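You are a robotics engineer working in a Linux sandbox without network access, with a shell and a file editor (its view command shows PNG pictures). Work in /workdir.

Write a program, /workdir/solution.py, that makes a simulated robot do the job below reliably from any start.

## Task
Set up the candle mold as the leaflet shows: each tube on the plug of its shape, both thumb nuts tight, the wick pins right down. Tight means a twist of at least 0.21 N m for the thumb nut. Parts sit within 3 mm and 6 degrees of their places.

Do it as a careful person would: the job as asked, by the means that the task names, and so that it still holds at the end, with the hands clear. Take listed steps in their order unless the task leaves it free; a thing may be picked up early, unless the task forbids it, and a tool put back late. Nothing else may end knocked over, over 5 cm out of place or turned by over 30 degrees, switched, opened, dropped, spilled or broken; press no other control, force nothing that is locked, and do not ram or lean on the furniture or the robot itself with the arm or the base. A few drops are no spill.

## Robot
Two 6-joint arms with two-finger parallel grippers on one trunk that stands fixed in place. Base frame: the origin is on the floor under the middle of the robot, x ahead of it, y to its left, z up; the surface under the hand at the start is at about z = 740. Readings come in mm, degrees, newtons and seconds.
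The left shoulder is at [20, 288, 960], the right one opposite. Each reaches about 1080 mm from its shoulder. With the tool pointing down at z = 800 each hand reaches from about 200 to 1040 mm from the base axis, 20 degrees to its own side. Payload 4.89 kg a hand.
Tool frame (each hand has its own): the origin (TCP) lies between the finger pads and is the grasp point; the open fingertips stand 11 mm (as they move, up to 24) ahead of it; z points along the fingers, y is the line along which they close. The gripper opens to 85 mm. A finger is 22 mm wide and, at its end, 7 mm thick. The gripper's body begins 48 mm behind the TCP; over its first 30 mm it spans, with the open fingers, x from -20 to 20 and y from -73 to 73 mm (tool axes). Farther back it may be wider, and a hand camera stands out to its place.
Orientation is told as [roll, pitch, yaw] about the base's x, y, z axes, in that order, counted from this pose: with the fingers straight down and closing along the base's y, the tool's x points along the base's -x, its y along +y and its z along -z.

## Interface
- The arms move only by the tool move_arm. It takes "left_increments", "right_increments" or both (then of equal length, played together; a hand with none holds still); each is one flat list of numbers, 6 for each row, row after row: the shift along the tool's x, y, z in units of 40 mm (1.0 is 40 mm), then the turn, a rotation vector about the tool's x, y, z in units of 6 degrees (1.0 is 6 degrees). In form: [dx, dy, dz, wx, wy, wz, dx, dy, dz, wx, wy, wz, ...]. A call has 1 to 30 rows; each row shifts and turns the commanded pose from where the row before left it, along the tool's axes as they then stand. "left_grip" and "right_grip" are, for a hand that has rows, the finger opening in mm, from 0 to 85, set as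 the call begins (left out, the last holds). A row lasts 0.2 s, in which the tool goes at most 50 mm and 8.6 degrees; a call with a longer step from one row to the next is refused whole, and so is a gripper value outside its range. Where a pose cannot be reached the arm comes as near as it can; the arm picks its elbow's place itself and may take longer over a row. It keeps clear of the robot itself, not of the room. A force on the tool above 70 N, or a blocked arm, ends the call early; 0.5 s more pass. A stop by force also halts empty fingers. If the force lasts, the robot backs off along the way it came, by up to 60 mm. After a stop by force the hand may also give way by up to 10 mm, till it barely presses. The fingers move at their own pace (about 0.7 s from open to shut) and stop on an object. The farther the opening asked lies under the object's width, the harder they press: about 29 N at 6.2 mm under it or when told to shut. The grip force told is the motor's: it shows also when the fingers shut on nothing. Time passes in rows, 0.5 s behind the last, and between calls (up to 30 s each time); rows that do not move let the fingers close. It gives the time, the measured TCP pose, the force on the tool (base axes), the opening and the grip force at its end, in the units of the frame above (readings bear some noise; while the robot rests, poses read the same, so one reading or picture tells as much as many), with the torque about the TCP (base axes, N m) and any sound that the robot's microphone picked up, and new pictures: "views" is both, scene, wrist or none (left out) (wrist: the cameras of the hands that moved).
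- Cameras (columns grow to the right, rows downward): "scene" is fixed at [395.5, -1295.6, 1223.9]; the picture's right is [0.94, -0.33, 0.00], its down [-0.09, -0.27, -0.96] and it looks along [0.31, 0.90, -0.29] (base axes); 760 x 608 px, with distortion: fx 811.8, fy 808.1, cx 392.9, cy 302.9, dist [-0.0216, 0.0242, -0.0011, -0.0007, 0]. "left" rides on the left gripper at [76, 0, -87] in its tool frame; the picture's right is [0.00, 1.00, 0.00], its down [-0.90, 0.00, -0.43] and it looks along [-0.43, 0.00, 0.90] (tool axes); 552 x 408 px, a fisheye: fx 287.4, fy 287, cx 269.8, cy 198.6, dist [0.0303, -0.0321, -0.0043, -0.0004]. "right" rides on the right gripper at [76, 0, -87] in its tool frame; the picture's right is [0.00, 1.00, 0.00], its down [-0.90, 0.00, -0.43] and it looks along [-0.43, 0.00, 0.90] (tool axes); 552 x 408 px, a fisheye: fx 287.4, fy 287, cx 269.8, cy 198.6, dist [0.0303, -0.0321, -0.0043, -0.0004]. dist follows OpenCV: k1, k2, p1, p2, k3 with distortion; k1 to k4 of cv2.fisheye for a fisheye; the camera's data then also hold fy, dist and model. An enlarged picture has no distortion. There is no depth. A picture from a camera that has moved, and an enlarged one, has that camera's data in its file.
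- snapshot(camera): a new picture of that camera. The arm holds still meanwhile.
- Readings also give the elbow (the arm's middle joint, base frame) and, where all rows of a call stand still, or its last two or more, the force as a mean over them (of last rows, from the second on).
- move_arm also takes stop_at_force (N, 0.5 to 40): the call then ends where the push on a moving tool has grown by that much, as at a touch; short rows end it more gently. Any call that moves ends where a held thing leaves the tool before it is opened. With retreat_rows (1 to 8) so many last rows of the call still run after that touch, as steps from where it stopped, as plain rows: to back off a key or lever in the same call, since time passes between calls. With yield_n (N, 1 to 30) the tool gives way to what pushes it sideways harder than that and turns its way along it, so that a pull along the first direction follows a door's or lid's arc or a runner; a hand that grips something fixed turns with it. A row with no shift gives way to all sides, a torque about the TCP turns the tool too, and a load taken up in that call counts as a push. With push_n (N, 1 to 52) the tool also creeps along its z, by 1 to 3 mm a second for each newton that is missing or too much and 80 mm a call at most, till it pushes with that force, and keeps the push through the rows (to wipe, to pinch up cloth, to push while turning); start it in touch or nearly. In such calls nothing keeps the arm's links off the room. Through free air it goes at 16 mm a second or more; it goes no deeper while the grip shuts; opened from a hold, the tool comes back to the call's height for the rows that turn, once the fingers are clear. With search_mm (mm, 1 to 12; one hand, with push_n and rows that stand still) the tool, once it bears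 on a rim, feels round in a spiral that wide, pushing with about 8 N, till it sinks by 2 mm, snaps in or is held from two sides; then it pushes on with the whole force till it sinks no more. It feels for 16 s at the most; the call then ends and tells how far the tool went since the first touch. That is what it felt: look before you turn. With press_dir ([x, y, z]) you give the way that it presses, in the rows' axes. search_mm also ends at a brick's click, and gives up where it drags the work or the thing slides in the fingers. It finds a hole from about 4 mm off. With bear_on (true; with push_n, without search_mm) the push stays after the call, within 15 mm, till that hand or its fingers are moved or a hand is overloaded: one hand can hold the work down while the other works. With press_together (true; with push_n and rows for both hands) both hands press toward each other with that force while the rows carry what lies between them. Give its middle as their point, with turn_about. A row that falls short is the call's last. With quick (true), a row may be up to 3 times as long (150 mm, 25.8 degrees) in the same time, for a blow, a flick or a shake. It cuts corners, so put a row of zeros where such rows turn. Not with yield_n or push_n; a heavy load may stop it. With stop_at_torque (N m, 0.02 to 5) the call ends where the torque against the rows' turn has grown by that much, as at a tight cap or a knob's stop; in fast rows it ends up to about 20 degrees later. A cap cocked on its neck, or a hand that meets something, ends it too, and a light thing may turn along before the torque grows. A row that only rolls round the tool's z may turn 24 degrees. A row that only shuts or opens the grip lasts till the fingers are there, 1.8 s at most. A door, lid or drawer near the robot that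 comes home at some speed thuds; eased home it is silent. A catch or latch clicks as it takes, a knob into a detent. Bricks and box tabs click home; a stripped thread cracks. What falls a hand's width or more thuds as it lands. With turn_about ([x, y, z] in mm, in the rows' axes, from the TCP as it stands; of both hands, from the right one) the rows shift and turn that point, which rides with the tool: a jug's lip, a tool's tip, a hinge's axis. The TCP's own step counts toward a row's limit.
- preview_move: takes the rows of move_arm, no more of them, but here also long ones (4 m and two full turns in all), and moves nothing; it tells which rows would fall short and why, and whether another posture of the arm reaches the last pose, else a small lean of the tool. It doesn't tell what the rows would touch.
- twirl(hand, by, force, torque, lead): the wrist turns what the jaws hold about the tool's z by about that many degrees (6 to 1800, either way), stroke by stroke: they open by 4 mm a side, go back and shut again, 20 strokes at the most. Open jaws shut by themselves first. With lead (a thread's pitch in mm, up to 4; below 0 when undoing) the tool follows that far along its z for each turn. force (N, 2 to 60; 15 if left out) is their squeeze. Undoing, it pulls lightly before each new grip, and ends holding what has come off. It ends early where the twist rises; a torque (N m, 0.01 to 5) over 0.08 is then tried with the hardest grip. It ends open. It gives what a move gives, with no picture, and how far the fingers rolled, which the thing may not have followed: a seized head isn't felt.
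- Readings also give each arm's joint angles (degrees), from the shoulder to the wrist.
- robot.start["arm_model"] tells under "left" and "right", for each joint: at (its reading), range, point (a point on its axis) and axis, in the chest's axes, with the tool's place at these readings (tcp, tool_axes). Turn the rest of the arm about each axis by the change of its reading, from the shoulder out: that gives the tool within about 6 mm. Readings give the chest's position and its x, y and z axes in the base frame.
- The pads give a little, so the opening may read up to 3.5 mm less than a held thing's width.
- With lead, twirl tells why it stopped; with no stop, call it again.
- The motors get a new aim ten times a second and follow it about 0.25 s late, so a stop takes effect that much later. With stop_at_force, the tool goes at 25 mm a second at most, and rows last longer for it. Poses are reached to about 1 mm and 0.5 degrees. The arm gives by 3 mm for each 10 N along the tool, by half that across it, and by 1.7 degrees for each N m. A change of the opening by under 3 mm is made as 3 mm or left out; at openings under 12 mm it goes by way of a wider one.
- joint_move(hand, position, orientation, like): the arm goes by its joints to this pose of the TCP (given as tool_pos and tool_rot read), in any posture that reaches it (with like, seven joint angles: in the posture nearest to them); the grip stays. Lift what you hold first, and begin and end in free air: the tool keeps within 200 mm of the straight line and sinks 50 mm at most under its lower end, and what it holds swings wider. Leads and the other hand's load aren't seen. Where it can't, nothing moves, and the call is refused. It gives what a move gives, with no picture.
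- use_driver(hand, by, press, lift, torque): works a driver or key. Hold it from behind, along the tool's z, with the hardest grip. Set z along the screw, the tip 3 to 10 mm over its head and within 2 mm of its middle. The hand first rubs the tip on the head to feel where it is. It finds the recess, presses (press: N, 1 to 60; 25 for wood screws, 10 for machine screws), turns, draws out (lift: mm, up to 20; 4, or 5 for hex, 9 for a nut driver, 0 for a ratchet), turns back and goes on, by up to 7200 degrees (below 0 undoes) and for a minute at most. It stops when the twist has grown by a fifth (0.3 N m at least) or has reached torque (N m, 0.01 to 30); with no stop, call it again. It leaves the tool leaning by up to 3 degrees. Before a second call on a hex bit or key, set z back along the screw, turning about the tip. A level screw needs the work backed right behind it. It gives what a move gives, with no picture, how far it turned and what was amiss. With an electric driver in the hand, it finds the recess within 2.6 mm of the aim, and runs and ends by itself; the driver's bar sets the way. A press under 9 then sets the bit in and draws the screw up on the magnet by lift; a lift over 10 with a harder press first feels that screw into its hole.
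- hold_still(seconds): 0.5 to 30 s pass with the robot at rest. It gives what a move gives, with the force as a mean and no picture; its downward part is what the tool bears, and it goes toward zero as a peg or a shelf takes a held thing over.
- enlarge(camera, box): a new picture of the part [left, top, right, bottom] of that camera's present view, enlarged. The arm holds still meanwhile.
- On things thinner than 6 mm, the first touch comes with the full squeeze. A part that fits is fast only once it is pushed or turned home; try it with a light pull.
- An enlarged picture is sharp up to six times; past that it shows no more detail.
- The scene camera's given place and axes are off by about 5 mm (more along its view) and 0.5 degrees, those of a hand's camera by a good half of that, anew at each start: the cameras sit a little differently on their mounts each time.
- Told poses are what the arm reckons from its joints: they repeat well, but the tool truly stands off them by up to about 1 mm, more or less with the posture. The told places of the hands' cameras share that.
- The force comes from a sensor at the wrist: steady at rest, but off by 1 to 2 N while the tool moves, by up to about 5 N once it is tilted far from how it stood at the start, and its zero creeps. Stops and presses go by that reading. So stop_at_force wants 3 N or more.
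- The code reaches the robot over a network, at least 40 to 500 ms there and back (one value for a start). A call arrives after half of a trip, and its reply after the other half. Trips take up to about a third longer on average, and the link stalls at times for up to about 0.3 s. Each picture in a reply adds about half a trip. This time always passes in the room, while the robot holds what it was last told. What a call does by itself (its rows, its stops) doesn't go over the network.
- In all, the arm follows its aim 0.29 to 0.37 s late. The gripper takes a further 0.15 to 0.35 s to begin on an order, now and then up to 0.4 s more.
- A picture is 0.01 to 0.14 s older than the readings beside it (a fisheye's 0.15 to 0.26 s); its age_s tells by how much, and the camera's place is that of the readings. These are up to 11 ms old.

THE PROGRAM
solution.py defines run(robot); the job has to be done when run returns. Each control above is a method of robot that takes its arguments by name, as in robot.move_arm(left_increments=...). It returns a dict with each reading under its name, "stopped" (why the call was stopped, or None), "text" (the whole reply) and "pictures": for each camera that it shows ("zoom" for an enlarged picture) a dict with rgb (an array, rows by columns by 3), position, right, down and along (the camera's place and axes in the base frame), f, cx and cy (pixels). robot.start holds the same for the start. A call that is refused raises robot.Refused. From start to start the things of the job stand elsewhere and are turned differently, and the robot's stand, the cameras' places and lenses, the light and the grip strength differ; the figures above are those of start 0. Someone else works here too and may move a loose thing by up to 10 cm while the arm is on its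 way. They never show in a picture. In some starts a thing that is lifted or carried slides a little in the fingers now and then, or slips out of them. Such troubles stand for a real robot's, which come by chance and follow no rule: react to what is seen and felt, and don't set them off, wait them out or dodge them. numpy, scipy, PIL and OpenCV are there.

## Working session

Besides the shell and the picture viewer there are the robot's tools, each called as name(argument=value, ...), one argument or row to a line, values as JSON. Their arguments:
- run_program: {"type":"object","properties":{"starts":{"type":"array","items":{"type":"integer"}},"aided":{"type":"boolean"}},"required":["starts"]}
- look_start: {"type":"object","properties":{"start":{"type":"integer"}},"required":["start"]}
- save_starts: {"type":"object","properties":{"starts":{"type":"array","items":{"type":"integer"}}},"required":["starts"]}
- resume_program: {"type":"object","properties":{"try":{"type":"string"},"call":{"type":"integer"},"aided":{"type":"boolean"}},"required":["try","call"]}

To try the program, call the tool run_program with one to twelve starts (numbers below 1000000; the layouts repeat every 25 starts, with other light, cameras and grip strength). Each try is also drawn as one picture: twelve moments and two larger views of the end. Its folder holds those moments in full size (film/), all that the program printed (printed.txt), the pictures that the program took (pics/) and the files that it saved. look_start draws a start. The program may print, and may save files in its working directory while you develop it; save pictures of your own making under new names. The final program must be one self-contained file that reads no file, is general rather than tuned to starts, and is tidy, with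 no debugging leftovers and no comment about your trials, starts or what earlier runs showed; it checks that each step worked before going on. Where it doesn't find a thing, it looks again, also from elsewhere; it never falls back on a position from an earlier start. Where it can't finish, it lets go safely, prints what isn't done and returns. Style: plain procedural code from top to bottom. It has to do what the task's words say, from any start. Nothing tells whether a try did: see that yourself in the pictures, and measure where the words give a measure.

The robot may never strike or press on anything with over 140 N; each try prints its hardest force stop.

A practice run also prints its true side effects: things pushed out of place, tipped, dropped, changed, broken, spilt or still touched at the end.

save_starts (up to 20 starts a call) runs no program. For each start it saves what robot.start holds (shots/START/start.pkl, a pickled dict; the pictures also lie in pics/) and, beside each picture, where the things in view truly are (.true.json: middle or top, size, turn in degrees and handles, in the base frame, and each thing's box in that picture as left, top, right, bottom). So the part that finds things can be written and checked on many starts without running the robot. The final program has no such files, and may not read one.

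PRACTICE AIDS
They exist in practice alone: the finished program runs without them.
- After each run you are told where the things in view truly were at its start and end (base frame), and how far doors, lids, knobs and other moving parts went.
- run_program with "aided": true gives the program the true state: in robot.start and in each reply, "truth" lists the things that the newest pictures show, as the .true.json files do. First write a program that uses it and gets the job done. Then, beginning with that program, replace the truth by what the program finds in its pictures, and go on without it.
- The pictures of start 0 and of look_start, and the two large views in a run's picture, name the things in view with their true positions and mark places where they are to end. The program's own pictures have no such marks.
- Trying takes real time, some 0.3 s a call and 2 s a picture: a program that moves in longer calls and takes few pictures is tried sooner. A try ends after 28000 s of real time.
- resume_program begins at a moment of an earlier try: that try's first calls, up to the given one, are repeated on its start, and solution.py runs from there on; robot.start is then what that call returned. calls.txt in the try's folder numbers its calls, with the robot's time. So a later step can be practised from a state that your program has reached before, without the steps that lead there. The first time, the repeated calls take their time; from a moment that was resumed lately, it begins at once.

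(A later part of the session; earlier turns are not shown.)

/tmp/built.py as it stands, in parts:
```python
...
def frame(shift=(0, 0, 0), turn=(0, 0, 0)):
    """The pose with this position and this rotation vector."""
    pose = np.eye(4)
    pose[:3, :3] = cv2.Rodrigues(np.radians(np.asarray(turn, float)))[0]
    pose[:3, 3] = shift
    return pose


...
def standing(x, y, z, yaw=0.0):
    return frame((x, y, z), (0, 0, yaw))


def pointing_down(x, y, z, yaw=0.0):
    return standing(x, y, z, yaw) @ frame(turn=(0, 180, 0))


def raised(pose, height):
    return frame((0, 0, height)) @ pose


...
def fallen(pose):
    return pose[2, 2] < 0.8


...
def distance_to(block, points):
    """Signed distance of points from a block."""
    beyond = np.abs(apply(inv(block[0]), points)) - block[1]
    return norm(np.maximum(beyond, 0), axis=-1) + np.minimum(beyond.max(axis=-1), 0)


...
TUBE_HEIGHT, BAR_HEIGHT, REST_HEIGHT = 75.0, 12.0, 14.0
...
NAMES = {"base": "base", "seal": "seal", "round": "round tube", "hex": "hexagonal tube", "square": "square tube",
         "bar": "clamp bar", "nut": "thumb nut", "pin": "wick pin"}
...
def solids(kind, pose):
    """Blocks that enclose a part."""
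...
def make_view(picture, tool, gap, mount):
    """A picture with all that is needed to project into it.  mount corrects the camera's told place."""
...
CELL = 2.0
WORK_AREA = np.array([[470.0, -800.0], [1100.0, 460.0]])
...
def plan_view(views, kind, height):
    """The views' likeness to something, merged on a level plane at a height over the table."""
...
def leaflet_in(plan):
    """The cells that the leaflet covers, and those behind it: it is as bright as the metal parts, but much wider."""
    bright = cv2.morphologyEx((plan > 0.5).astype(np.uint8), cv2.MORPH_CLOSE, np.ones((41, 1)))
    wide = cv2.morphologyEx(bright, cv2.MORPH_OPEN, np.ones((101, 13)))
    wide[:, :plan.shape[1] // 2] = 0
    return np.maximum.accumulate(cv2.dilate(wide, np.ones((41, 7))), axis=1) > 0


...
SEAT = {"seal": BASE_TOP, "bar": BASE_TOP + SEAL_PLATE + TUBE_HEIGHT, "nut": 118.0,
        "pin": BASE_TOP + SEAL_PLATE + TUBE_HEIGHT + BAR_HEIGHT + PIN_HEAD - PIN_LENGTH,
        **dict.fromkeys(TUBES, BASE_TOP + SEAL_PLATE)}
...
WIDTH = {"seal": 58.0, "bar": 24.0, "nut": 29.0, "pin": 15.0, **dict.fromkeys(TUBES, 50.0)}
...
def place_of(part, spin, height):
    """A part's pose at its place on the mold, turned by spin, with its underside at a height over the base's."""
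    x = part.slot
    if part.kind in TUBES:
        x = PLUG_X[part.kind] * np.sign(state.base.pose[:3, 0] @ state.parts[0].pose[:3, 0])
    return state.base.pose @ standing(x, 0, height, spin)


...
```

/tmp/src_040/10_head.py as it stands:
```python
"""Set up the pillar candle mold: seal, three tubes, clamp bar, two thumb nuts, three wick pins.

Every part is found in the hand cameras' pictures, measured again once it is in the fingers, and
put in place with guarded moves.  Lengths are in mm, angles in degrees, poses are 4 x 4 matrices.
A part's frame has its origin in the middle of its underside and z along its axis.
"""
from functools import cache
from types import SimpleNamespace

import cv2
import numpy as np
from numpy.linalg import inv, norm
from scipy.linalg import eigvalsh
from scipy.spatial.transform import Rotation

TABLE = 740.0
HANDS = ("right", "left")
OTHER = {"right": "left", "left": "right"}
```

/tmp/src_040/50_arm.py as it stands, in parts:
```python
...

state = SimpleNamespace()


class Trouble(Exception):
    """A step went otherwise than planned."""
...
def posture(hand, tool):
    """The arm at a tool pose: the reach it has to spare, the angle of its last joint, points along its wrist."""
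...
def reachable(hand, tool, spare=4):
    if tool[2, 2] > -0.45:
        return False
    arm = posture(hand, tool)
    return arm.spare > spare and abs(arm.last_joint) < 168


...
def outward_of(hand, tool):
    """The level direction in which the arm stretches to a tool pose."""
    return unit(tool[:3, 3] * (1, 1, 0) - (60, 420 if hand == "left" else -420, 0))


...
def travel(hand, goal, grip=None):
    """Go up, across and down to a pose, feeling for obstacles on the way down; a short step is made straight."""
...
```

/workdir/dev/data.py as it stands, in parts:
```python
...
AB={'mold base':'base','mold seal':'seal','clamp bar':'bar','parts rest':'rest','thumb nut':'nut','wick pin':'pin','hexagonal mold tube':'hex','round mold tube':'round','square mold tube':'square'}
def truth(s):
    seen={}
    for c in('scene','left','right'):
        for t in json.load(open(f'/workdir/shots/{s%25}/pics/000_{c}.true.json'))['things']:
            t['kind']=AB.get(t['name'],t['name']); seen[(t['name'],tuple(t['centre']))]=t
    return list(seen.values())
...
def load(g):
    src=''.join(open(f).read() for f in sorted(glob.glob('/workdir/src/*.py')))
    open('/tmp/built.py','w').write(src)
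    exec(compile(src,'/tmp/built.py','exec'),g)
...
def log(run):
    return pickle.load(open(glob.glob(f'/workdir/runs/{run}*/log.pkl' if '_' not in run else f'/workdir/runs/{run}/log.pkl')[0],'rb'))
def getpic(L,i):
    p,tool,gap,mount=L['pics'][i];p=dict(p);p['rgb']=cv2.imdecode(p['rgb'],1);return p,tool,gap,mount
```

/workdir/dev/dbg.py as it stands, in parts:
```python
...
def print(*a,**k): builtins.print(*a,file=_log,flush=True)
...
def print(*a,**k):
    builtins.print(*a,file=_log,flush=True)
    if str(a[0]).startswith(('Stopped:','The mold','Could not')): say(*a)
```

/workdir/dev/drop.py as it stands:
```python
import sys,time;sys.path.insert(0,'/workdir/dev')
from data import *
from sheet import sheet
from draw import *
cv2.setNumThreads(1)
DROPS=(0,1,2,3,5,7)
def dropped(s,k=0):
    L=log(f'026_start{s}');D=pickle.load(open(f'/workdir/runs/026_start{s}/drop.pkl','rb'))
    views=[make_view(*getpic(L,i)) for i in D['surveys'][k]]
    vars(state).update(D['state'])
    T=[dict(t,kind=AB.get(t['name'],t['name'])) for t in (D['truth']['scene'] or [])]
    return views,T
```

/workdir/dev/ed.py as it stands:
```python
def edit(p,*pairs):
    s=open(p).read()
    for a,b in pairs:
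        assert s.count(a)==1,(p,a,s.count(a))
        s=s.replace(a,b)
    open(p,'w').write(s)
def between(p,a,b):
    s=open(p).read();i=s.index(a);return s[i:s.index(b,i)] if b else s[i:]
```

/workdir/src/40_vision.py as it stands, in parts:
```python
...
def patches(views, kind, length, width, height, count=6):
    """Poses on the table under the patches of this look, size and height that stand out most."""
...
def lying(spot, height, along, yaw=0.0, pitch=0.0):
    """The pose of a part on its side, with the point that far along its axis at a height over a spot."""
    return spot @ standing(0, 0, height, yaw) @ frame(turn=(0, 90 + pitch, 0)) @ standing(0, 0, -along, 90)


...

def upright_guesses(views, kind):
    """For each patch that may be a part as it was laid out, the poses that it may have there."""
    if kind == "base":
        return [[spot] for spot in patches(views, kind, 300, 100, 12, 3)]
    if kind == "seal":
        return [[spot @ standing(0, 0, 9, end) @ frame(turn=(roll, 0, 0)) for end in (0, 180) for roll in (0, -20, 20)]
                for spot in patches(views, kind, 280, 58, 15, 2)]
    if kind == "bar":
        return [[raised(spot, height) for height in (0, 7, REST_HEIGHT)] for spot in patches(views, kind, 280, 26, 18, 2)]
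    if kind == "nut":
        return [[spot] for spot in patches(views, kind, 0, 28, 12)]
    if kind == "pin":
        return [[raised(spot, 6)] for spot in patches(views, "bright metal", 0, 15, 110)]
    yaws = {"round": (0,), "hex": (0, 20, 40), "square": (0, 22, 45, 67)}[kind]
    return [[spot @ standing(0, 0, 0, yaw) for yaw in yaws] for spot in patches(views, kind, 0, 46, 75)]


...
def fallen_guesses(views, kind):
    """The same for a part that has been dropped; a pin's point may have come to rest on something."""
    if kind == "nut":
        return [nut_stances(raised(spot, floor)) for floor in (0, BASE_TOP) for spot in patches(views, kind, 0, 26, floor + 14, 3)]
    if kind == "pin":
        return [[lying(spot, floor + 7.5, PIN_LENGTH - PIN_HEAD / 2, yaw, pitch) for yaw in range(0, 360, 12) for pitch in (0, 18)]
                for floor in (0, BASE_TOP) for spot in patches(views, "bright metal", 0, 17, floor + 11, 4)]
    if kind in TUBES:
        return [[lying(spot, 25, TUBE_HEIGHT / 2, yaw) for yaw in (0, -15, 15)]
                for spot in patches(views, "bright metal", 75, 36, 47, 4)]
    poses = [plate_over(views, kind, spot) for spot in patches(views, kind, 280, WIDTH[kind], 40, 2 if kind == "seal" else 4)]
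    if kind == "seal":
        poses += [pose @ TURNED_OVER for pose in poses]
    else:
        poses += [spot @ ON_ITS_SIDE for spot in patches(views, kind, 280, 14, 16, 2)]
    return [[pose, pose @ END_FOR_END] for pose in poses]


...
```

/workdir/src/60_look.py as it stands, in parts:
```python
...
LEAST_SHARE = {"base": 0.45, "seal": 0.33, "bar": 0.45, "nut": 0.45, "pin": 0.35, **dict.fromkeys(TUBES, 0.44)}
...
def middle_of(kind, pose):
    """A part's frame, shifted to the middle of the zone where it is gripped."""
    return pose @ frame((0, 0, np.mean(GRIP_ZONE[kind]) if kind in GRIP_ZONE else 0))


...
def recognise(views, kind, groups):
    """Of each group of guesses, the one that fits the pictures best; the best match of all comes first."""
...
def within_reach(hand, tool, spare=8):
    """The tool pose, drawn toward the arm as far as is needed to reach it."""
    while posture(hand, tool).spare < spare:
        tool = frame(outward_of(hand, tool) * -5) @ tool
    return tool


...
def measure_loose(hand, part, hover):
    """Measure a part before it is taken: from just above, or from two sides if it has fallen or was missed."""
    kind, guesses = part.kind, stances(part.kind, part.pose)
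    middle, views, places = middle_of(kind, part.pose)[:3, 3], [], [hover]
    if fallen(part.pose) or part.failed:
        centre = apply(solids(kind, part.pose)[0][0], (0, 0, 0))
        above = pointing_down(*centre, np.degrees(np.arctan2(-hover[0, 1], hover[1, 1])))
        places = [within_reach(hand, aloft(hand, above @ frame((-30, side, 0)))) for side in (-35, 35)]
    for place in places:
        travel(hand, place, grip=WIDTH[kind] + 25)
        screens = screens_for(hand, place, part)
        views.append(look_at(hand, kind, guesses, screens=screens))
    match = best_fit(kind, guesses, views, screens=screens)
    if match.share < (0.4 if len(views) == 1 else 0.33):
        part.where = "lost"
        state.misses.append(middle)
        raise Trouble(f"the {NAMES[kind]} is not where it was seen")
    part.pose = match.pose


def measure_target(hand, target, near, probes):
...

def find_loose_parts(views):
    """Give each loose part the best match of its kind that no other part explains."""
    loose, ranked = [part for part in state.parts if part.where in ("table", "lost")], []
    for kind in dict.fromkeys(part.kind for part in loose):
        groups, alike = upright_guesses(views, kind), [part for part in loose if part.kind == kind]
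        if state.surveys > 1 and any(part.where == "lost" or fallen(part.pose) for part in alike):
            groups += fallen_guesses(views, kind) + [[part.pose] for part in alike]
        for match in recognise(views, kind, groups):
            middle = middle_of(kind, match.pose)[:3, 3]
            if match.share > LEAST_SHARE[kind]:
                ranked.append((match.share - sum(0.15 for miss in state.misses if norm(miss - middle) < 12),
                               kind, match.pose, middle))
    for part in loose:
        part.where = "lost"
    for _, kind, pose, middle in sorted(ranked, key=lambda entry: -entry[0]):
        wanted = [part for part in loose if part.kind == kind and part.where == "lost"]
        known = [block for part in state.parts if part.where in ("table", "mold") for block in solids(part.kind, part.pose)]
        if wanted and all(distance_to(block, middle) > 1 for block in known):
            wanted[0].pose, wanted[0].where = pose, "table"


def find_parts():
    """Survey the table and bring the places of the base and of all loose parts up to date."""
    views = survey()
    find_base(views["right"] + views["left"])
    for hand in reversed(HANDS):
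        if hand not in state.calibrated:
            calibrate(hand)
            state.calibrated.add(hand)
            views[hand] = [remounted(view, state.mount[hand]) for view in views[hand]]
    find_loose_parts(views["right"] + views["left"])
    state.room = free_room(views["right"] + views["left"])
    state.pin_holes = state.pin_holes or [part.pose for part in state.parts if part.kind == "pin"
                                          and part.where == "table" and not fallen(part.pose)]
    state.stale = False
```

```bash
cd /workdir && cat dev/build.py dev/dbg.py dev/e1.py dev/e7.py dev/inject.py dev/ed.py dev/lg.sh; ls runs | tail -40; ls dev
```

```text
"""python3 dev/build.py [RUN:MARK] [extra files]: concatenate src/*.py (+ extras) into solution.py"""
import glob,sys,pickle,base64
a=sys.argv[1:];tail='\nBLOB=None\n' if a else ''
if a and ':' in a[0]:
    r,n=a.pop(0).split(':');L=pickle.load(open(f'/workdir/runs/{r}/log.pkl','rb'))
    tail='\nBLOB=%r\n'%base64.b64encode(pickle.dumps((int(n),L['marks'][int(n)],L['lens'])))
open('/workdir/solution.py','w').write(''.join(open(f).read() for f in sorted(glob.glob('/workdir/src/*.py'))+a)+tail)

# ================= development only
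import pickle, os, time, traceback
np.set_printoptions(precision=2, suppress=True, linewidth=170)
import builtins
_log=open('log.txt','w')
def print(*a,**k): builtins.print(*a,file=_log,flush=True)
say=builtins.print
DBG = SimpleNamespace(pics=[], fits=[], n=0, calls=0)
def pr(T): return np.r_[T[:3,3], Rotation.from_matrix(T[:3,:3]).as_euler('xyz',degrees=True)].round(2)
_make_view = make_view
def make_view(picture, tool, gap, mount):
    v=_make_view(picture, tool, gap, mount); v.idx=len(DBG.pics)
    DBG.pics.append(({k:(cv2.imencode('.png',a)[1] if k=='rgb' else a) for k,a in picture.items()},tool,gap,mount.copy()))
    return v
_fit = fit
def fit(kind, guess, views, slack, reach, about=None, screens=(), mount_slack=None):
    m=_fit(kind, guess, views, slack, reach, about, screens, mount_slack)
    DBG.fits.append(dict(kind=kind,guess=guess,views=[v.idx for v in views],slack=slack,reach=reach,about=about,screens=screens,mount_slack=mount_slack,pose=m.pose,share=m.share,mount=m.mount))
    m.no=len(DBG.fits)-1;m.idx=[v.idx for v in views];m.guess=guess
    return m
_call = call
def call(control, **a):
    r=_call(control, **a); DBG.calls+=1
    h=a.get('hand') or ('left' if 'left_increments' in a else 'right')
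    if r.get('stopped') or control!='move_arm' or 'push_n' in a or (h+"_grip" in a and len(a[h+"_increments"])==6):
        print(f"    t{r['clock']:.0f} {control} {h}",{k:v for k,v in a.items() if 'incr' not in k and k!='hand'},r[h+'_tool_pos'],'F',r[h+'_contact_force'],'M',r[h+'_torque'],'gap',r[h+'_finger_gap'],r[h+'_grasp_force'],(r['stopped'] or '')[:110])
        if control!='move_arm' or 'search_mm' in a: print('      text:',' | '.join(l for l in r['text'].split('\n') if not l.startswith(('left_','right_','chest','clock')))[:500])
    return r
DBG.marks={}
class Counting:
    def __init__(s,r): s.r=r; s.start=r.start; s.Refused=r.Refused
    def __getattr__(s,n):
        def f(**k):
            DBG.n+=1; return getattr(s.r,n)(**k)
        return f
def mark(name):
    DBG.marks[DBG.n]=pickle.dumps({k:v for k,v in vars(state).items() if k not in('robot','readings','lens')})
    DBG.lens={h:dict(vars(v),image=v.image.shape) for h,v in state.lens.items()}
    print(f'== mark {DBG.n} {name} t={state.readings["clock"]:.0f} real={time.time()-DBG.t0:.0f}')
def restore(robot,blob):
    import base64
    n,st,lens=pickle.loads(base64.b64decode(blob));DBG.n=n
    vars(state).update(pickle.loads(st));state.robot=robot;state.readings=dict(robot.start)
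    state.lens={h:SimpleNamespace(**dict(v,image=np.zeros(v['image'],np.float32))) for h,v in lens.items()}
    if 'right_tool_pos' not in state.readings: call('hold_still',seconds=.5)
def dump():
    pickle.dump(dict(pics=DBG.pics,fits=DBG.fits,marks=DBG.marks,lens=getattr(DBG,'lens',None)),open('log.pkl','wb'))
def guarded(f):
    def run(robot):
        DBG.t0=time.time()
        try: f(Counting(robot))
        except Exception: print(traceback.format_exc());say(traceback.format_exc()[-150:])
        finally: dump()
    return run
class Trouble(Trouble):
    def __init__(s,t): print(f'  TROUBLE t{state.readings["clock"]:.0f} n{DBG.n}',t[:120]);say(f't{state.readings["clock"]:.0f}',t.split('hand): ')[-1].replace('the ','')[:36],end=' | '); super().__init__(t)
def _wrap(name,after=None,before=None):
    f=globals()[name]
    def g(*a,**k):
        if before: before(*a)
        r=f(*a,**k)
        if after: after(r,*a)
        return r
    globals()[name]=g
def _rel(h): return pr(inv(state.base.pose)@tool_of(h)@state.held[h].in_hand)
_wrap('plan_grip',lambda r,p,*a:print(p.kind,'grip',round(r.cost,1),r.hand,r.width,pr(p.pose@r.grip)))
_wrap('measure_load',lambda r,h:print('  in hand',pr(state.held[h].in_hand),'gap',gap_of(h),state.readings[h+'_grasp_force']))
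_wrap('feed_down',lambda r,p,z:print('  touch',_rel(p.hand)),lambda p,z:print('  hover',_rel(p.hand)))
_wrap('true_up',lambda r,p,z:print('  trued',_rel(p.hand)))
_wrap('sweep',None,lambda *a:say('SWEEP',end=' | '))
_wrap('gauge_pin',lambda r,p,*a:print('  gauged',pr(p.in_hand)))
_wrap('measure_nut',lambda r,h,n:print(f'  left {r:.2f}'))
_wrap('swing',lambda r,h,g,a,s:a>0 and print(f'  swing {a:.0f} -> {r[0]:.0f} {r[1]}',state.readings[h+'_torque'],state.readings[h+'_contact_force']))
_wrap('grasp_nut',lambda r,h,g,n:print(f'  idle {r:.2f} now {twist_on(h,n):.2f}'))
_wrap('tighten',lambda r,n:print(f'  TIGHTENED {n.slot}'))
_wrap('best_fit',lambda m,k,g,*a:print(f'    fit#{m.no} {k} pics{m.idx} share {m.share:.2f}',pr(m.pose),'d',pr(inv(g[0])@m.pose)))
_wrap('find_parts',lambda r:print('  found',' '.join(f'{p.kind}:{p.where}'+(str(pr(p.pose).round()) if fallen(p.pose) else '') for p in state.parts if p.where!='mold')))
_wrap('choose_spot',lambda r,p:(print('  spot',pr(r),pr(r@p.in_hand)),say('lay',p.kind,end=' | ')))
_wrap('install',None,lambda p:mark(p[0].kind))
_wrap('clamp',None,lambda *a:mark('clamp'))
_run=run
def full(robot):
    if not BLOB: return _run(robot)
    global begin
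    restore(robot,BLOB)
    state.stale=state.stale or not hasattr(state,'room')
    for p in state.parts: vars(p).setdefault('tries',0);vars(p).setdefault('width',WIDTH[p.kind])
    begin=lambda r:None
    _install=install
    globals()['install']=lambda ps:all(p.where=='mold' for p in ps) or _install(ps)
    if all(p.where=='mold' for p in state.parts if p.kind=='nut') and getattr(DBG,'skip_clamp',1): globals()['clamp']=lambda *a:None
    _run(robot)
def print(*a,**k):
    builtins.print(*a,file=_log,flush=True)
    if str(a[0]).startswith(('Stopped:','The mold','Could not')): say(*a)

run=guarded(full)
def to_bar(robot):
    if BLOB: restore(robot,BLOB)
    else: begin(robot)
    try:
        for parts in (state.parts[:1],state.parts[1:4],state.parts[4:5]):
            while any(p.where!='mold' for p in parts): persist(install,parts)
        say('done')
    except Trouble.__bases__[0] as e: say('FAILED',e)
run=guarded(to_bar)
# development only: drop parts at random
def _inject():
    ml=globals()['measure_load'];done=set();R=SimpleNamespace(rng=None)
    P={'seal':.4,'bar':.4,'nut':.6,'pin':.5}
    def g(hand):
        part=state.held[hand]
        if R.rng is None: R.rng=np.random.default_rng(int(state.base.pose[0,3]*100))
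        rng=R.rng
        if part.order not in done:
            done.add(part.order)
            if rng.random()<P.get(part.kind,.35):
                t=tool_of(hand);low=(t@part.in_hand)[2,3]-TABLE
                if rng.random()<.55:
                    move(hand,raised(t,rng.uniform(50,150)-low),step=15);how='near'
                    if part.kind in('nut',*TUBES): move(hand,leaned(hand,tool_of(hand),rng.uniform(0,30)))
                else:
                    f=rng.uniform(.1,.8);d=(place_of(part,0,0)[:3,3]-t[:3,3])*(f,f,0)
                    move(hand,within_reach(hand,frame(d)@t),step=25);how='way%.1f'%f
                set_gap(hand,min(85,gap_of(hand)+8));set_gap(hand,0)
                raise Trouble(f'DROP {part.kind} {how}')
        return ml(hand)
    globals()['measure_load']=g
_inject()
def edit(p,*pairs):
    s=open(p).read()
    for a,b in pairs:
        assert s.count(a)==1,(p,a,s.count(a))
        s=s.replace(a,b)
    open(p,'w').write(s)
def between(p,a,b):
    s=open(p).read();i=s.index(a);return s[i:s.index(b,i)] if b else s[i:]
#!/bin/bash
# lg.sh RUN FROM-regex N-lines [skip]
awk -v p="$2" -v n=$3 -v b=${4:-0} '{L[NR]=$0} !s&&$0~p{s=NR} END{for(i=s-b;i<s-b+n;i++)print L[i]}' runs/$1/log.txt | sed "s/, 'press_dir'.*\]}/}/; s/stopped in row \([0-9]*\) (.* hand): /S\1 /; s/the force on the tool changed.*//; s/move_arm //; s/stop_at_force/saf/; s/  */ /g; s/\[ /[/g" | cut -c1-165
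036_start74
036_start75
036_start76
036_start77
036_start78
036_start79
037_start73
038_start76
039_start70
040_start0
040_start1
040_start10
040_start15
040_start20
040_start22
040_start23
040_start3
040_start4
040_start5
040_start8
040_start9
041_start9
042_start9
043_start5
044_start23
045_start1
046_start5
047_start23
048_start80
048_start81
048_start82
048_start83
048_start84
048_start85
048_start86
048_start87
048_start88
048_start89
048_start90
048_start91
C0.pkl
build.py
data.py
dbg.py
draw.py
drop.py
e1.py
e2.py
e3.py
e4.py
e5.py
e6.py
e7.py
ed.py
fit0.py
fit1.py
fit2.py
g.py
inject.py
lg.sh
pics.py
rect.py
sheet.py
show.py
slips.py
t_base.py
t_bias.py
t_cand.py
t_cover.py
t_fall.py
t_fall2.py
t_firm.py
t_flip.py
t_gauge.py
t_pin.py
t_plan.py
t_plate.py
t_rec.py
t_refit.py
t_side.py
t_wall.py
x0.py
```

```bash
cd /workdir && cat dev/t_wall.py; echo ------; cat dev/t_rec.py; echo -----; cat dev/data.py; echo ----; cat dev/g.py; ls shots | head -50 | tr '\n' ' '; ls runs/048_start83; python3 -c "
import json
print(json.dumps(json.load(open('shots/0/pics/000_scene.true.json')))[:1500])" 2>&1 | head -20; ls shots/0 shots/0/pics
```

```text
import sys;sys.path.insert(0,'dev')
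from data import *
load(globals())
ims=[]
for r,ns in (('048_start83',range(6)),('048_start85',range(6)),('048_start89',range(6))):
    L=log(r);views=[make_view(*getpic(L,i)) for i in ns]
    grid=np.stack(np.meshgrid(np.arange(300,1300,2.),np.arange(-1000,800,2.),[TABLE]),-1)[:,:,0]
    tot=0;W=1e-3
    for v in views:
        w=unit(v.camera[:3,3]-grid)[...,2]**6*in_sight(v,grid.reshape(-1,3)).reshape(grid.shape[:2])
        tot=tot+w[...,None]*sample(v.image,project(v,grid));W=W+w
    im=(tot/W[...,None]).astype(np.uint8)[::-1,:,::-1].copy()
    for y in range(-800,800,100): cv2.putText(im,str(y),(0,int((800-y)/2)),0,.4,(0,0,255));cv2.line(im,(0,int((800-y)/2)),(499,int((800-y)/2)),(0,0,255) if y%400==0 else (128,128,128))
    for x in range(400,1300,100): cv2.putText(im,str(x),(int((x-300)/2),890),0,.4,(0,0,255));cv2.line(im,(int((x-300)/2),0),(int((x-300)/2),899),(128,128,128))
    ims.append(im)
cv2.imwrite('v/s.jpg',np.hstack(ims))
------
import sys,time;sys.path.insert(0,'dev')
from drop import *
def one(f):
    s=int(f.split('start')[1]);L=log(f[5:]);T=truth(s);out=[];t0=time.time()
    M={}
    for F in L['fits']:
        if F['mount_slack'] is not None: M[len(M)]=F['mount']
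    P=[getpic(L,i) for i in range(6)];views=[make_view(*p[:3],M.get(int(i<4),np.eye(4)) if len(M)==2 else np.eye(4)) for i,p in enumerate(P)]
    state.base=SimpleNamespace(kind='base',where='mold',pose=np.eye(4));state.calibrated=set();state.surveys=1;state.misses=[]
    state.parts=[SimpleNamespace(kind=k,where='lost',pose=np.eye(4)) for k in ('seal',*TUBES,'bar','nut','nut','pin','pin','pin')]
    sh={}
    import draw
    R=recognise
    def rec(v,k,g):
        r=R(v,k,g);sh.update({id(m.pose):m.share for m in r});keep.append(r);return r
    keep=[];draw.recognise=rec
    find_base([make_view(*p) for p in P]);find_loose_parts(views)
    for t in T:
        k=t['kind'];C=[p for p in [state.base]+state.parts if p.kind==k and p.where!='lost']
        if k not in LEAST_SHARE: continue
        if not C: out.append(k+':LOST');continue
        e=[apply(c.pose,(0,0,t['size'][2]/2))-t['centre'] for c in C];i=int(np.argmin(norm(e,axis=1)))
        sym={'seal':360,'base':180,'bar':180,'hex':60,'square':90}.get(k,1e-3)
        dy=(yaw_of(C[i].pose)-t['yaw']+sym/2)%sym-sym/2
        out.append(f"{k[:2]}{100*sh.get(id(C[i].pose),keep[0][0].share):.0f}"+(f"!{e[i].round(0)}{dy:.0f}d" if norm(e[i])>6 or abs(dy)>2.5 else ''))
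    print(s,*out,f'{time.time()-t0:.0f}s',flush=True)
for f in sorted(glob.glob('runs/011_start*')+glob.glob('runs/02[02]_start*'))[int(sys.argv[1])::2]: one(f)
-----
import os;os.environ["OMP_NUM_THREADS"]=os.environ["OPENBLAS_NUM_THREADS"]="1"
import json,pickle,glob,numpy as np,sys,os
np.set_printoptions(suppress=True,linewidth=200,precision=2)
AB={'mold base':'base','mold seal':'seal','clamp bar':'bar','parts rest':'rest','thumb nut':'nut','wick pin':'pin','hexagonal mold tube':'hex','round mold tube':'round','square mold tube':'square'}
def truth(s):
    seen={}
    for c in('scene','left','right'):
        for t in json.load(open(f'/workdir/shots/{s%25}/pics/000_{c}.true.json'))['things']:
            t['kind']=AB.get(t['name'],t['name']); seen[(t['name'],tuple(t['centre']))]=t
    return list(seen.values())
def survey(s):
    return pickle.load(open(glob.glob(f'/workdir/runs/00[67]_start{s}/log.pkl')[0],'rb'))
STARTS=[s for s in range(25) if s!=12]
def load(g):
    src=''.join(open(f).read() for f in sorted(glob.glob('/workdir/src/*.py')))
    open('/tmp/built.py','w').write(src)
    exec(compile(src,'/tmp/built.py','exec'),g)
import cv2
def log(run):
    return pickle.load(open(glob.glob(f'/workdir/runs/{run}*/log.pkl' if '_' not in run else f'/workdir/runs/{run}/log.pkl')[0],'rb'))
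def getpic(L,i):
    p,tool,gap,mount=L['pics'][i];p=dict(p);p['rgb']=cv2.imdecode(p['rgb'],1);return p,tool,gap,mount
----
import pickle,cv2,numpy as np,sys
sys.path.insert(0,'dev')
from sheet import sheet
from rect import rect
L=pickle.load(open('runs/005_start0/log.pkl','rb'))
ims=[];a=np.radians(81)
for i in (0,2,4,6,8,10):
    ims.append(rect(L[i],[599.8,-450,940],0,half=80,ppm=4,U=np.array([-np.sin(a),np.cos(a),0]),V=np.array([0,0,-1.])))
sheet(ims,[L[i]['tag'] for i in (0,2,4,6,8,10)],'v/s.jpg',3,640)
a=np.radians(-9)
im=rect(L[12],[599.8,-450,1000],0,half=150,ppm=3,U=np.array([np.cos(a),np.sin(a),0]),V=np.array([0,0,-1.]))
cv2.imwrite('v/s1.jpg',np.hstack([im,np.vstack([cv2.resize(L[i]['rgb'][:,:,::-1],(406,300)) for i in (1,3,5)]),np.vstack([cv2.resize(L[i]['rgb'][:,:,::-1],(406,300)) for i in (7,9,11)])]))
0 1 10 11 12 13 14 15 16 17 18 19 2 20 21 22 23 24 3 4 5 6 7 8 9 calls.txt
film
film.png
log.pkl
log.txt
pics
printed.txt
solution.py
{"time_s": 0.0, "things": [{"name": "mold base", "centre": [763.0, -26.0, 805.0], "size": [300.0, 100.0, 131.0], "yaw": -79.0, "tilt": 0, "foot_top_z": [740.0, 871.0], "box": [292, 261, 424, 382]}, {"name": "mold seal", "centre": [802.0, -381.0, 762.0], "size": [280.0, 58.0, 16.0], "yaw": -4.0, "tilt": 0, "foot_top_z": [754.0, 770.0], "box": [351, 396, 560, 442]}, {"name": "round mold tube", "centre": [939.0, 239.0, 777.0], "size": [49.0, 49.0, 75.0], "yaw": -18.0, "tilt": 0, "foot_top_z": [740.0, 815.0], "box": [386, 262, 410, 303]}, {"name": "hexagonal mold tube", "centre": [778.0, 198.0, 777.0], "size": [58.0, 50.0, 75.0], "yaw": -79.0, "tilt": 0, "foot_top_z": [740.0, 815.0], "box": [313, 273, 343, 317]}, {"name": "square mold tube", "centre": [944.0, 67.0, 777.0], "size": [50.0, 50.0, 75.0], "yaw": 3.0, "tilt": 0, "foot_top_z":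 [740.0, 815.0], "box": [414, 281, 449, 329]}, {"name": "clamp bar", "centre": [826.0, -479.0, 760.0], "size": [280.0, 24.0, 12.0], "yaw": 174.0, "tilt": 0, "foot_top_z": [754.0, 766.0], "box": [394, 424, 611, 466]}, {"name": "wick pin", "centre": [903.0, -157.0, 802.0], "size": [15.0, 15.0, 112.0], "yaw": -67.0, "tilt": 2, "foot_top_z": [746.0, 858.0], "box": [454, 295, 464, 345]}, {"name": "wick pin", "centre": [921.0, -206.0, 802.0], "size": [15.0, 15.0, 112.0], "yaw": -67.0, "tilt": 2, "foot_top_z": [746.0, 858.0], "box": [477, 303, 487, 353]}, {"name": "wick pin", "centre": [942.0, -250.0, 802.0], "size": [15.0, 15.0, 112.0], "yaw": -67.0, "ti
shots/0:
pics
start.pkl

shots/0/pics:
000_left.json
000_left.png
000_left.true.json
000_right.json
000_right.png
000_right.true.json
000_scene.json
000_scene.png
000_scene.true.json
```

```bash
cd /workdir && grep -n "== mark\|found\|TROUBLE" runs/048_start83/log.txt | cut -c1-200 | head -60; grep -n "== mark\|found\|TROUBLE" runs/048_start88/log.txt | cut -c1-200 | head -20
```

```text
1:  found seal:table round:table hex:table square:table bar:table nut:table nut:table pin:table pin:table pin:table
2:== mark 34 seal t=85 real=172
26:== mark 65 round t=170 real=320
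40:== mark 91 round t=225 real=413
48:  TROUBLE t259 n104 stopped in row 8 (right hand): the held thing left the tool; the commanded pose is now the measured one
50:== mark 107 round t=263 real=465
51:  found hex:table square:table bar:table nut:table nut:table pin:table pin:table pin:lost
65:== mark 142 round t=363 real=621
79:== mark 167 bar t=414 real=702
93:== mark 187 nut t=461 real=778
107:== mark 211 nut t=504 real=853
121:== mark 230 clamp t=540 real=919
255:== mark 386 pin t=808 real=1542
256:  found pin:table pin:table pin:table[960. 527. 773. 104.  -3.  39.]
273:== mark 424 pin t=917 real=1707
290:== mark 447 pin t=964 real=1779
293:  TROUBLE t971 n449 stopped in row 11 (left hand): the arm was blocked (forearm on something outside); the commanded pose is now the measure
294:== mark 451 pin t=973 real=1792
297:  TROUBLE t975 n452 stopped in row 4 (left hand): the arm was blocked (forearm on something outside); the commanded pose is now the measured
298:== mark 454 pin t=978 real=1796
301:  TROUBLE t980 n455 stopped in row 3 (left hand): the arm was blocked; the commanded pose is now the measured one
302:== mark 457 pin t=983 real=1801
305:  TROUBLE t985 n458 stopped in row 4 (left hand): the arm was blocked; the commanded pose is now the measured one
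306:== mark 460 pin t=987 real=1805
309:  TROUBLE t988 n461 stopped in row 3 (left hand): the arm was blocked; the commanded pose is now the measured one
310:== mark 463 pin t=990 real=1810
313:  TROUBLE t993 n464 stopped in row 4 (left hand): the arm was blocked (forearm on something outside); the commanded pose is now the measured
314:== mark 466 pin t=995 real=1815
317:  TROUBLE t996 n467 stopped in row 4 (left hand): the arm was blocked; the commanded pose is now the measured one
318:== mark 469 pin t=998 real=1820
321:  TROUBLE t1000 n470 stopped in row 3 (left hand): the arm was blocked (forearm on something outside); the commanded pose is now the measured
322:== mark 472 pin t=1002 real=1824
325:  TROUBLE t1004 n473 stopped in row 3 (left hand): the arm was blocked; the commanded pose is now the measured one
326:== mark 475 pin t=1006 real=1828
329:  TROUBLE t1008 n476 stopped in row 6 (left hand): the arm was blocked (forearm on something outside); the commanded pose is now the measured
330:== mark 478 pin t=1010 real=1833
333:  TROUBLE t1012 n479 stopped in row 4 (left hand): the arm was blocked; the commanded pose is now the measured one
334:== mark 481 pin t=1014 real=1837
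337:  TROUBLE t1016 n482 stopped in row 5 (left hand): the arm was blocked; the commanded pose is now the measured one
1:  found seal:table round:table hex:table square:table bar:table nut:table nut:table pin:table pin:table pin:table
2:== mark 34 seal t=96 real=165
21:== mark 58 round t=176 real=288
29:  TROUBLE t218 n73 stopped in row 3 (left hand): the held thing left the tool; the commanded pose is now the measured one
31:== mark 76 round t=223 real=359
32:  found round:lost hex:table square:table bar:table nut:table nut:table pin:table pin:table pin:table
46:== mark 113 round t=337 real=517
47:  found round:lost square:table bar:table nut:table nut:table pin:table pin:table pin:table
61:== mark 148 round t=447 real=673
62:  found round:lost bar:table nut:table nut:table pin:table pin:table pin:table
63:  TROUBLE t488 n162 a round tube is not to be seen
64:== mark 164 round t=504 real=749
65:  found round:lost bar:table nut:table nut:table pin:table pin:table pin:table
66:  TROUBLE t546 n178 a round tube is not to be seen
67:== mark 180 round t=562 real=826
68:  found round:lost bar:table nut:table nut:table pin:table pin:table pin:table
69:  TROUBLE t603 n194 a round tube is not to be seen
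70:== mark 196 round t=620 real=902
71:  found round:lost bar:table nut:table nut:table pin:table pin:table pin:table
72:  TROUBLE t663 n210 a round tube is not to be seen
```

```bash
cd /workdir && cat > dev/t_mask.py <<'E'
import sys;sys.path.insert(0,'dev')
from data import *
load(globals())
def surveys(L):
    idx=[i for i,p in enumerate(L['pics']) if p[0].get('model')=='fisheye' and p[1][2,3]>1030 and i>=2]
    out=[];i=0
    while i<len(idx):
        if idx[i:i+6]==list(range(idx[i],idx[i]+6)): out.append(idx[i:i+6]);i+=6
        else: i+=1
    return out
if __name__=='__main__':
    ims=[]
    for r in sys.argv[1:]:
        L=log(r);s=int(r.split('start')[1])
        for S in surveys(L)[:3]:
            views=[make_view(*getpic(L,i)) for i in S]
            plan=plan_view(views,'bright metal',110);m=leaflet_in(plan)
            im=np.dstack([plan*255]*3).astype(np.uint8);im[m,2]=200;im[m,0]//=2;im[m,1]//=2
            for t in truth(s):
                if t['kind']=='pin':
                    c=((np.array(t['centre'][:2])-WORK_AREA[0])/CELL).astype(int);cv2.circle(im,tuple(map(int,c)),8,(0,255,0))
            ims.append(im[::-1]);print(r,S)
    cv2.imwrite('v/s.jpg',np.hstack(ims))
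E
python3 dev/t_mask.py 048_start83 048_start88
python3 - <<'E'
import sys;sys.path.insert(0,'dev')
from data import *
for s in range(25):
    T=truth(s)
    print(s,'ymax %4.0f'%max(t['centre'][1] for t in T if t['kind'] in AB.values()),[t['kind'] for t in T if t['centre'][1]>250],'pins',[(int(t['centre'][0]),int(t['centre'][1])) for t in T if t['kind']=='pin' and t['centre'][0]>880], [(t['name'],t['centre'][:2],t['size'],t['yaw']) for t in T if t['kind'] not in AB.values()][:1])
E
```

```text
048_start83 [2, 3, 4, 5, 6, 7]
048_start83 [30, 31, 32, 33, 34, 35]
048_start83 [80, 81, 82, 83, 84, 85]
048_start88 [2, 3, 4, 5, 6, 7]
048_start88 [25, 26, 27, 28, 29, 30]
048_start88 [36, 37, 38, 39, 40, 41]
0 ymax  239 [] pins [(903, -157), (921, -206), (942, -250)] []
1 ymax  181 [] pins [(881, -179), (883, -279)] []
2 ymax  192 [] pins [(893, -77), (903, -128), (916, -174)] []
3 ymax  120 [] pins [(923, -191), (911, -241), (903, -290)] []
4 ymax  241 [] pins [(910, -161), (910, -212), (914, -260)] []
5 ymax  177 [] pins [(891, -136), (898, -187), (909, -234)] []
6 ymax  246 [] pins [(905, -82), (897, -132), (893, -181)] []
7 ymax  217 [] pins [(905, -206), (916, -256), (931, -302)] []
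8 ymax  293 ['round'] pins [(957, -118), (940, -166), (927, -213)] []
9 ymax  287 ['round'] pins [(920, -178), (917, -229), (917, -278)] []
10 ymax  290 ['round'] pins [(932, -155), (915, -204), (903, -251)] []
11 ymax  262 ['round'] pins [(888, -113), (885, -164), (886, -213)] [('pin block', [887.0, -165.0], [150.0, 50.0, 36.0], -91.0)]
12 ymax  258 ['round'] pins [(914, -91), (920, -142), (930, -190)] []
13 ymax  230 [] pins [(969, -173), (946, -220), (929, -265)] []
14 ymax  249 [] pins [(913, -124), (913, -175), (918, -224)] []
15 ymax  234 [] pins [(931, -160), (913, -208), (899, -255)] [('pin block', [914.0, -209.0], [150.0, 50.0, 36.0], -109.0)]
16 ymax  229 [] pins [(927, -215), (938, -265), (953, -312)] [('pin block', [940.0, -265.0], [150.0, 50.0, 36.0], -75.0)]
17 ymax  268 ['round'] pins [(940, -155), (937, -206), (937, -255)] [('pin block', [938.0, -206.0], [150.0, 50.0, 36.0], -91.0)]
18 ymax  211 [] pins [(905, -169), (904, -221), (908, -269)] []
19 ymax  265 ['round'] pins [] [('pin block', [794.0, -43.0], [150.0, 50.0, 36.0], -83.0)]
20 ymax  231 [] pins [(925, -225), (922, -277), (924, -325)] [('pin block', [924.0, -277.0], [150.0, 50.0, 36.0], -90.0)]
21 ymax  312 ['round'] pins [] []
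22 ymax  293 ['round'] pins [(952, -236), (942, -286), (936, -334)] []
23 ymax  310 ['round'] pins [(888, -32), (902, -81), (919, -127)] []
24 ymax  227 [] pins [(887, -166), (897, -214)] []
```

View /workdir/v/s.jpg

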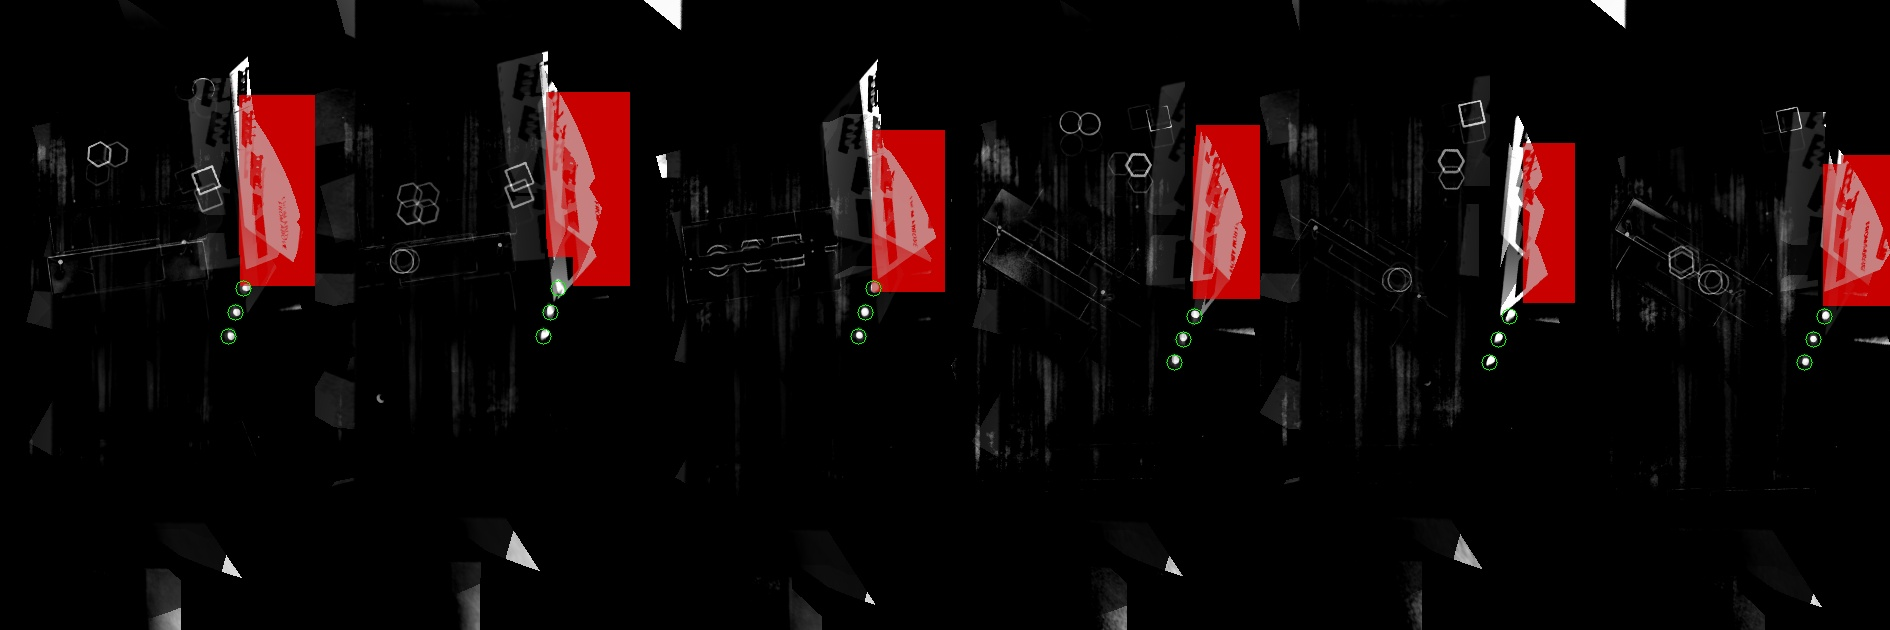

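```bash
cd /workdir && cp -r src /tmp/src_048 && python3 - <<'E'
import sys;sys.path.insert(0,'dev')
from ed import *
edit('src/10_head.py',("from functools import cache\n","from functools import cache\nfrom itertools import permutations\n"))
edit('src/40_vision.py',
('''def upright_guesses(views, kind):
    """For each patch that may be a part as it was laid out, the poses that it may have there."""
''','''def tube_guesses(views, kind, floor):
    yaws = {"round": (0,), "hex": (0, 20, 40), "square": (0, 22, 45, 67)}[kind]
    return [[spot @ standing(0, 0, floor, yaw) for yaw in yaws] for spot in patches(views, kind, 0, 46, floor + 75)]


def upright_guesses(views, kind):
    """For each patch that may be a part as it was laid out, the poses that it may have there."""
'''),
('''        return [[raised(spot, 6)] for spot in patches(views, "bright metal", 0, 15, 110)]
    yaws = {"round": (0,), "hex": (0, 20, 40), "square": (0, 22, 45, 67)}[kind]
    return [[spot @ standing(0, 0, 0, yaw) for yaw in yaws] for spot in patches(views, kind, 0, 46, 75)]
''','''        # The pins stand evenly spaced in their block, so two of them point to a third that is hard to make out.
        spots = patches(views, "bright metal", 0, 15, 110)
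        spots += [2 * second - first for first, second in permutations(spots, 2) if 44 < norm(second - first) < 56]
        return [[raised(spot, 6)] for spot in spots]
    return tube_guesses(views, kind, 0)
'''),
('''        return [[lying(spot, 25, TUBE_HEIGHT / 2, yaw) for yaw in (0, -15, 15)]
                for spot in patches(views, "bright metal", 75, 36, 47, 4)]
''','''        return tube_guesses(views, kind, 26) + [
            [lying(spot, floor + 25, TUBE_HEIGHT / 2, yaw) for yaw in (0, -15, 15)]
            for floor in (0, 26) for spot in patches(views, "bright metal", 75, 36, floor + 47, 4)]
'''),
('''    """The same for a part that has been dropped; a pin's point may have come to rest on something."""''',
 '''    """The same for a part that has been dropped; it may have come to rest on the mold or on something else."""'''))
edit('src/50_arm.py',
("state = SimpleNamespace()\n","SIDE_LIMIT = 550.0  # The wrist stays on this side of the table's left edge, where a wall may stand.\n\nstate = SimpleNamespace()\n"),
("    return arm.spare > spare and abs(arm.last_joint) < 168\n","    return arm.spare > spare and abs(arm.last_joint) < 168 and arm.wrist[:, 1].max() < SIDE_LIMIT\n"))
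edit('src/60_look.py',
('''        tool = frame(outward_of(hand, tool) * -5) @ tool
    return tool
''','''        tool = frame(outward_of(hand, tool) * -5) @ tool
    return frame((0, min(0, SIDE_LIMIT - posture(hand, tool).wrist[:, 1].max()), 0)) @ tool
'''),
('''    for place in places:
        travel(hand, place, grip=WIDTH[kind] + 25)
''','''    part.where = "lost"
    state.misses.append(middle)
    for place in places:
        travel(hand, place, grip=WIDTH[kind] + 25)
'''),
('''        part.where = "lost"
        state.misses.append(middle)
        raise Trouble(f"the {NAMES[kind]} is not where it was seen")
    part.pose = match.pose
''','''        raise Trouble(f"the {NAMES[kind]} is not where it was seen")
    part.pose, part.where = match.pose, "table"
    state.misses.pop()
'''),
(between('src/60_look.py','def find_loose_parts','def find_parts'),'''def guesses_for(views, alike):
    """Groups of poses at which to look for some loose parts of one kind, more of them once one has gone astray."""
    kind = alike[0].kind
    groups = upright_guesses(views, kind)
    if state.surveys > 1:
        groups += [[part.pose] for part in alike] + [[hole] for hole in state.pin_holes if kind == "pin"]
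        if any(part.where == "lost" or fallen(part.pose) for part in alike):
            groups += fallen_guesses(views, kind)
            groups += [[place_of(part, spin, SEAT[kind]) for spin in (0, 180)] for part in alike if next_in_turn(part)]
    return groups


def find_loose_parts(views):
    """Give each loose part the best match of its kind that no other part explains."""
    loose, ranked = [part for part in state.parts if part.where in ("table", "lost")], []
    for kind in dict.fromkeys(part.kind for part in loose):
        for match in recognise(views, kind, guesses_for(views, [part for part in loose if part.kind == kind])):
            middle = middle_of(kind, match.pose)[:3, 3]
            if match.share > LEAST_SHARE[kind]:
                ranked.append((match.share - sum(0.15 for miss in state.misses if norm(miss - middle) < 12),
                               kind, match.pose, middle))
    for part in loose:
        part.where = "lost"
    for _, kind, pose, middle in sorted(ranked, key=lambda entry: -entry[0]):
        wanted = [part for part in loose if part.kind == kind and part.where == "lost"]
        known = [block for part in state.parts if part.where in ("table", "mold") for block in solids(part.kind, part.pose)]
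        if wanted and all(distance_to(block, middle) > 1 for block in known):
            part = min(wanted, key=lambda part: norm((part.pose - pose)[:3, 3]))
            part.pose, part.where = pose, "table"


'''.replace(" if next_in_turn(part)",""))
)
E
python3 - <<'E'
import sys;sys.path.insert(0,'/workdir/dev')
from data import *
load(globals())
for p in (pointing_down(400,480,1080),pointing_down(610,230,1080),pointing_down(795,210,1080,-165),pointing_down(900,312,900)): print(posture('left',p).wrist[:,1].max())
E
```

```text
538.3404524992183
373.3355556824273
353.49366599068935
442.83411525196084
```

```bash
cd /workdir && python3 dev/build.py 048_start88:76 dev/dbg.py dev/e7.py
```

```text
(no output)
```

resume_program(
  try="048_start88",
  call=76,
)

```text
start 88: the program ran to its end; ended at 518 s after 109 calls; force stops 0; side effects: none; picture: runs/049_start88/film.png
truly, at the start (base frame, mm): mold base middle [684.0, -66.0, 805.0], turned 149.0 degrees; mold seal middle [860.0, -370.0, 762.0], turned -171.0 degrees; round mold tube middle [738.0, 218.0, 777.0], turned 179.0 degrees; hexagonal mold tube middle [850.0, 125.0, 777.0], turned 0.0 degrees; square mold tube middle [896.0, 230.0, 777.0], turned -78.0 degrees; clamp bar middle [811.0, -520.0, 746.0], turned 2.0 degrees; wick pin middle [969.0, -173.0, 802.0], turned -113.0 degrees; wick pin middle [946.0, -220.0, 802.0], turned -113.0 degrees; wick pin middle [929.0, -265.0, 802.0], turned -113.0 degrees; thumb nut middle [653.0, -245.0, 748.0], turned 32.0 degrees; thumb nut middle [784.0, -266.0, 748.0], turned -179.0 degrees; parts rest middle [874.0, -400.0, 747.0], turned 1.0 degrees
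truly, at the end (base frame, mm): mold base middle [684.0, -66.0, 805.0], turned 149.0 degrees; mold seal middle [684.0, -66.0, 764.0], turned 149.0 degrees; round mold tube middle [744.0, -103.0, 802.0], turned 151.0 degrees; hexagonal mold tube middle [684.0, -66.0, 802.0], turned -31.0 degrees; square mold tube middle [624.0, -30.0, 802.0], turned -121.0 degrees; clamp bar middle [684.0, -67.0, 845.0], turned -31.0 degrees; wick pin middle [969.0, -173.0, 802.0], turned -113.0 degrees; wick pin middle [946.0, -220.0, 802.0], turned -113.0 degrees; wick pin middle [929.0, -265.0, 802.0], turned -113.0 degrees; thumb nut middle [653.0, -245.0, 748.0], turned 32.0 degrees; thumb nut middle [784.0, -266.0, 748.0], turned -179.0 degrees; pin block middle [948.0, -220.0, 758.0], turned -113.0 degrees; parts rest middle [874.0, -399.0, 747.0], turned 1.0 degrees; mold leaflet middle [1092.0, 109.0, 873.0], turned -96.0 degrees
done
```

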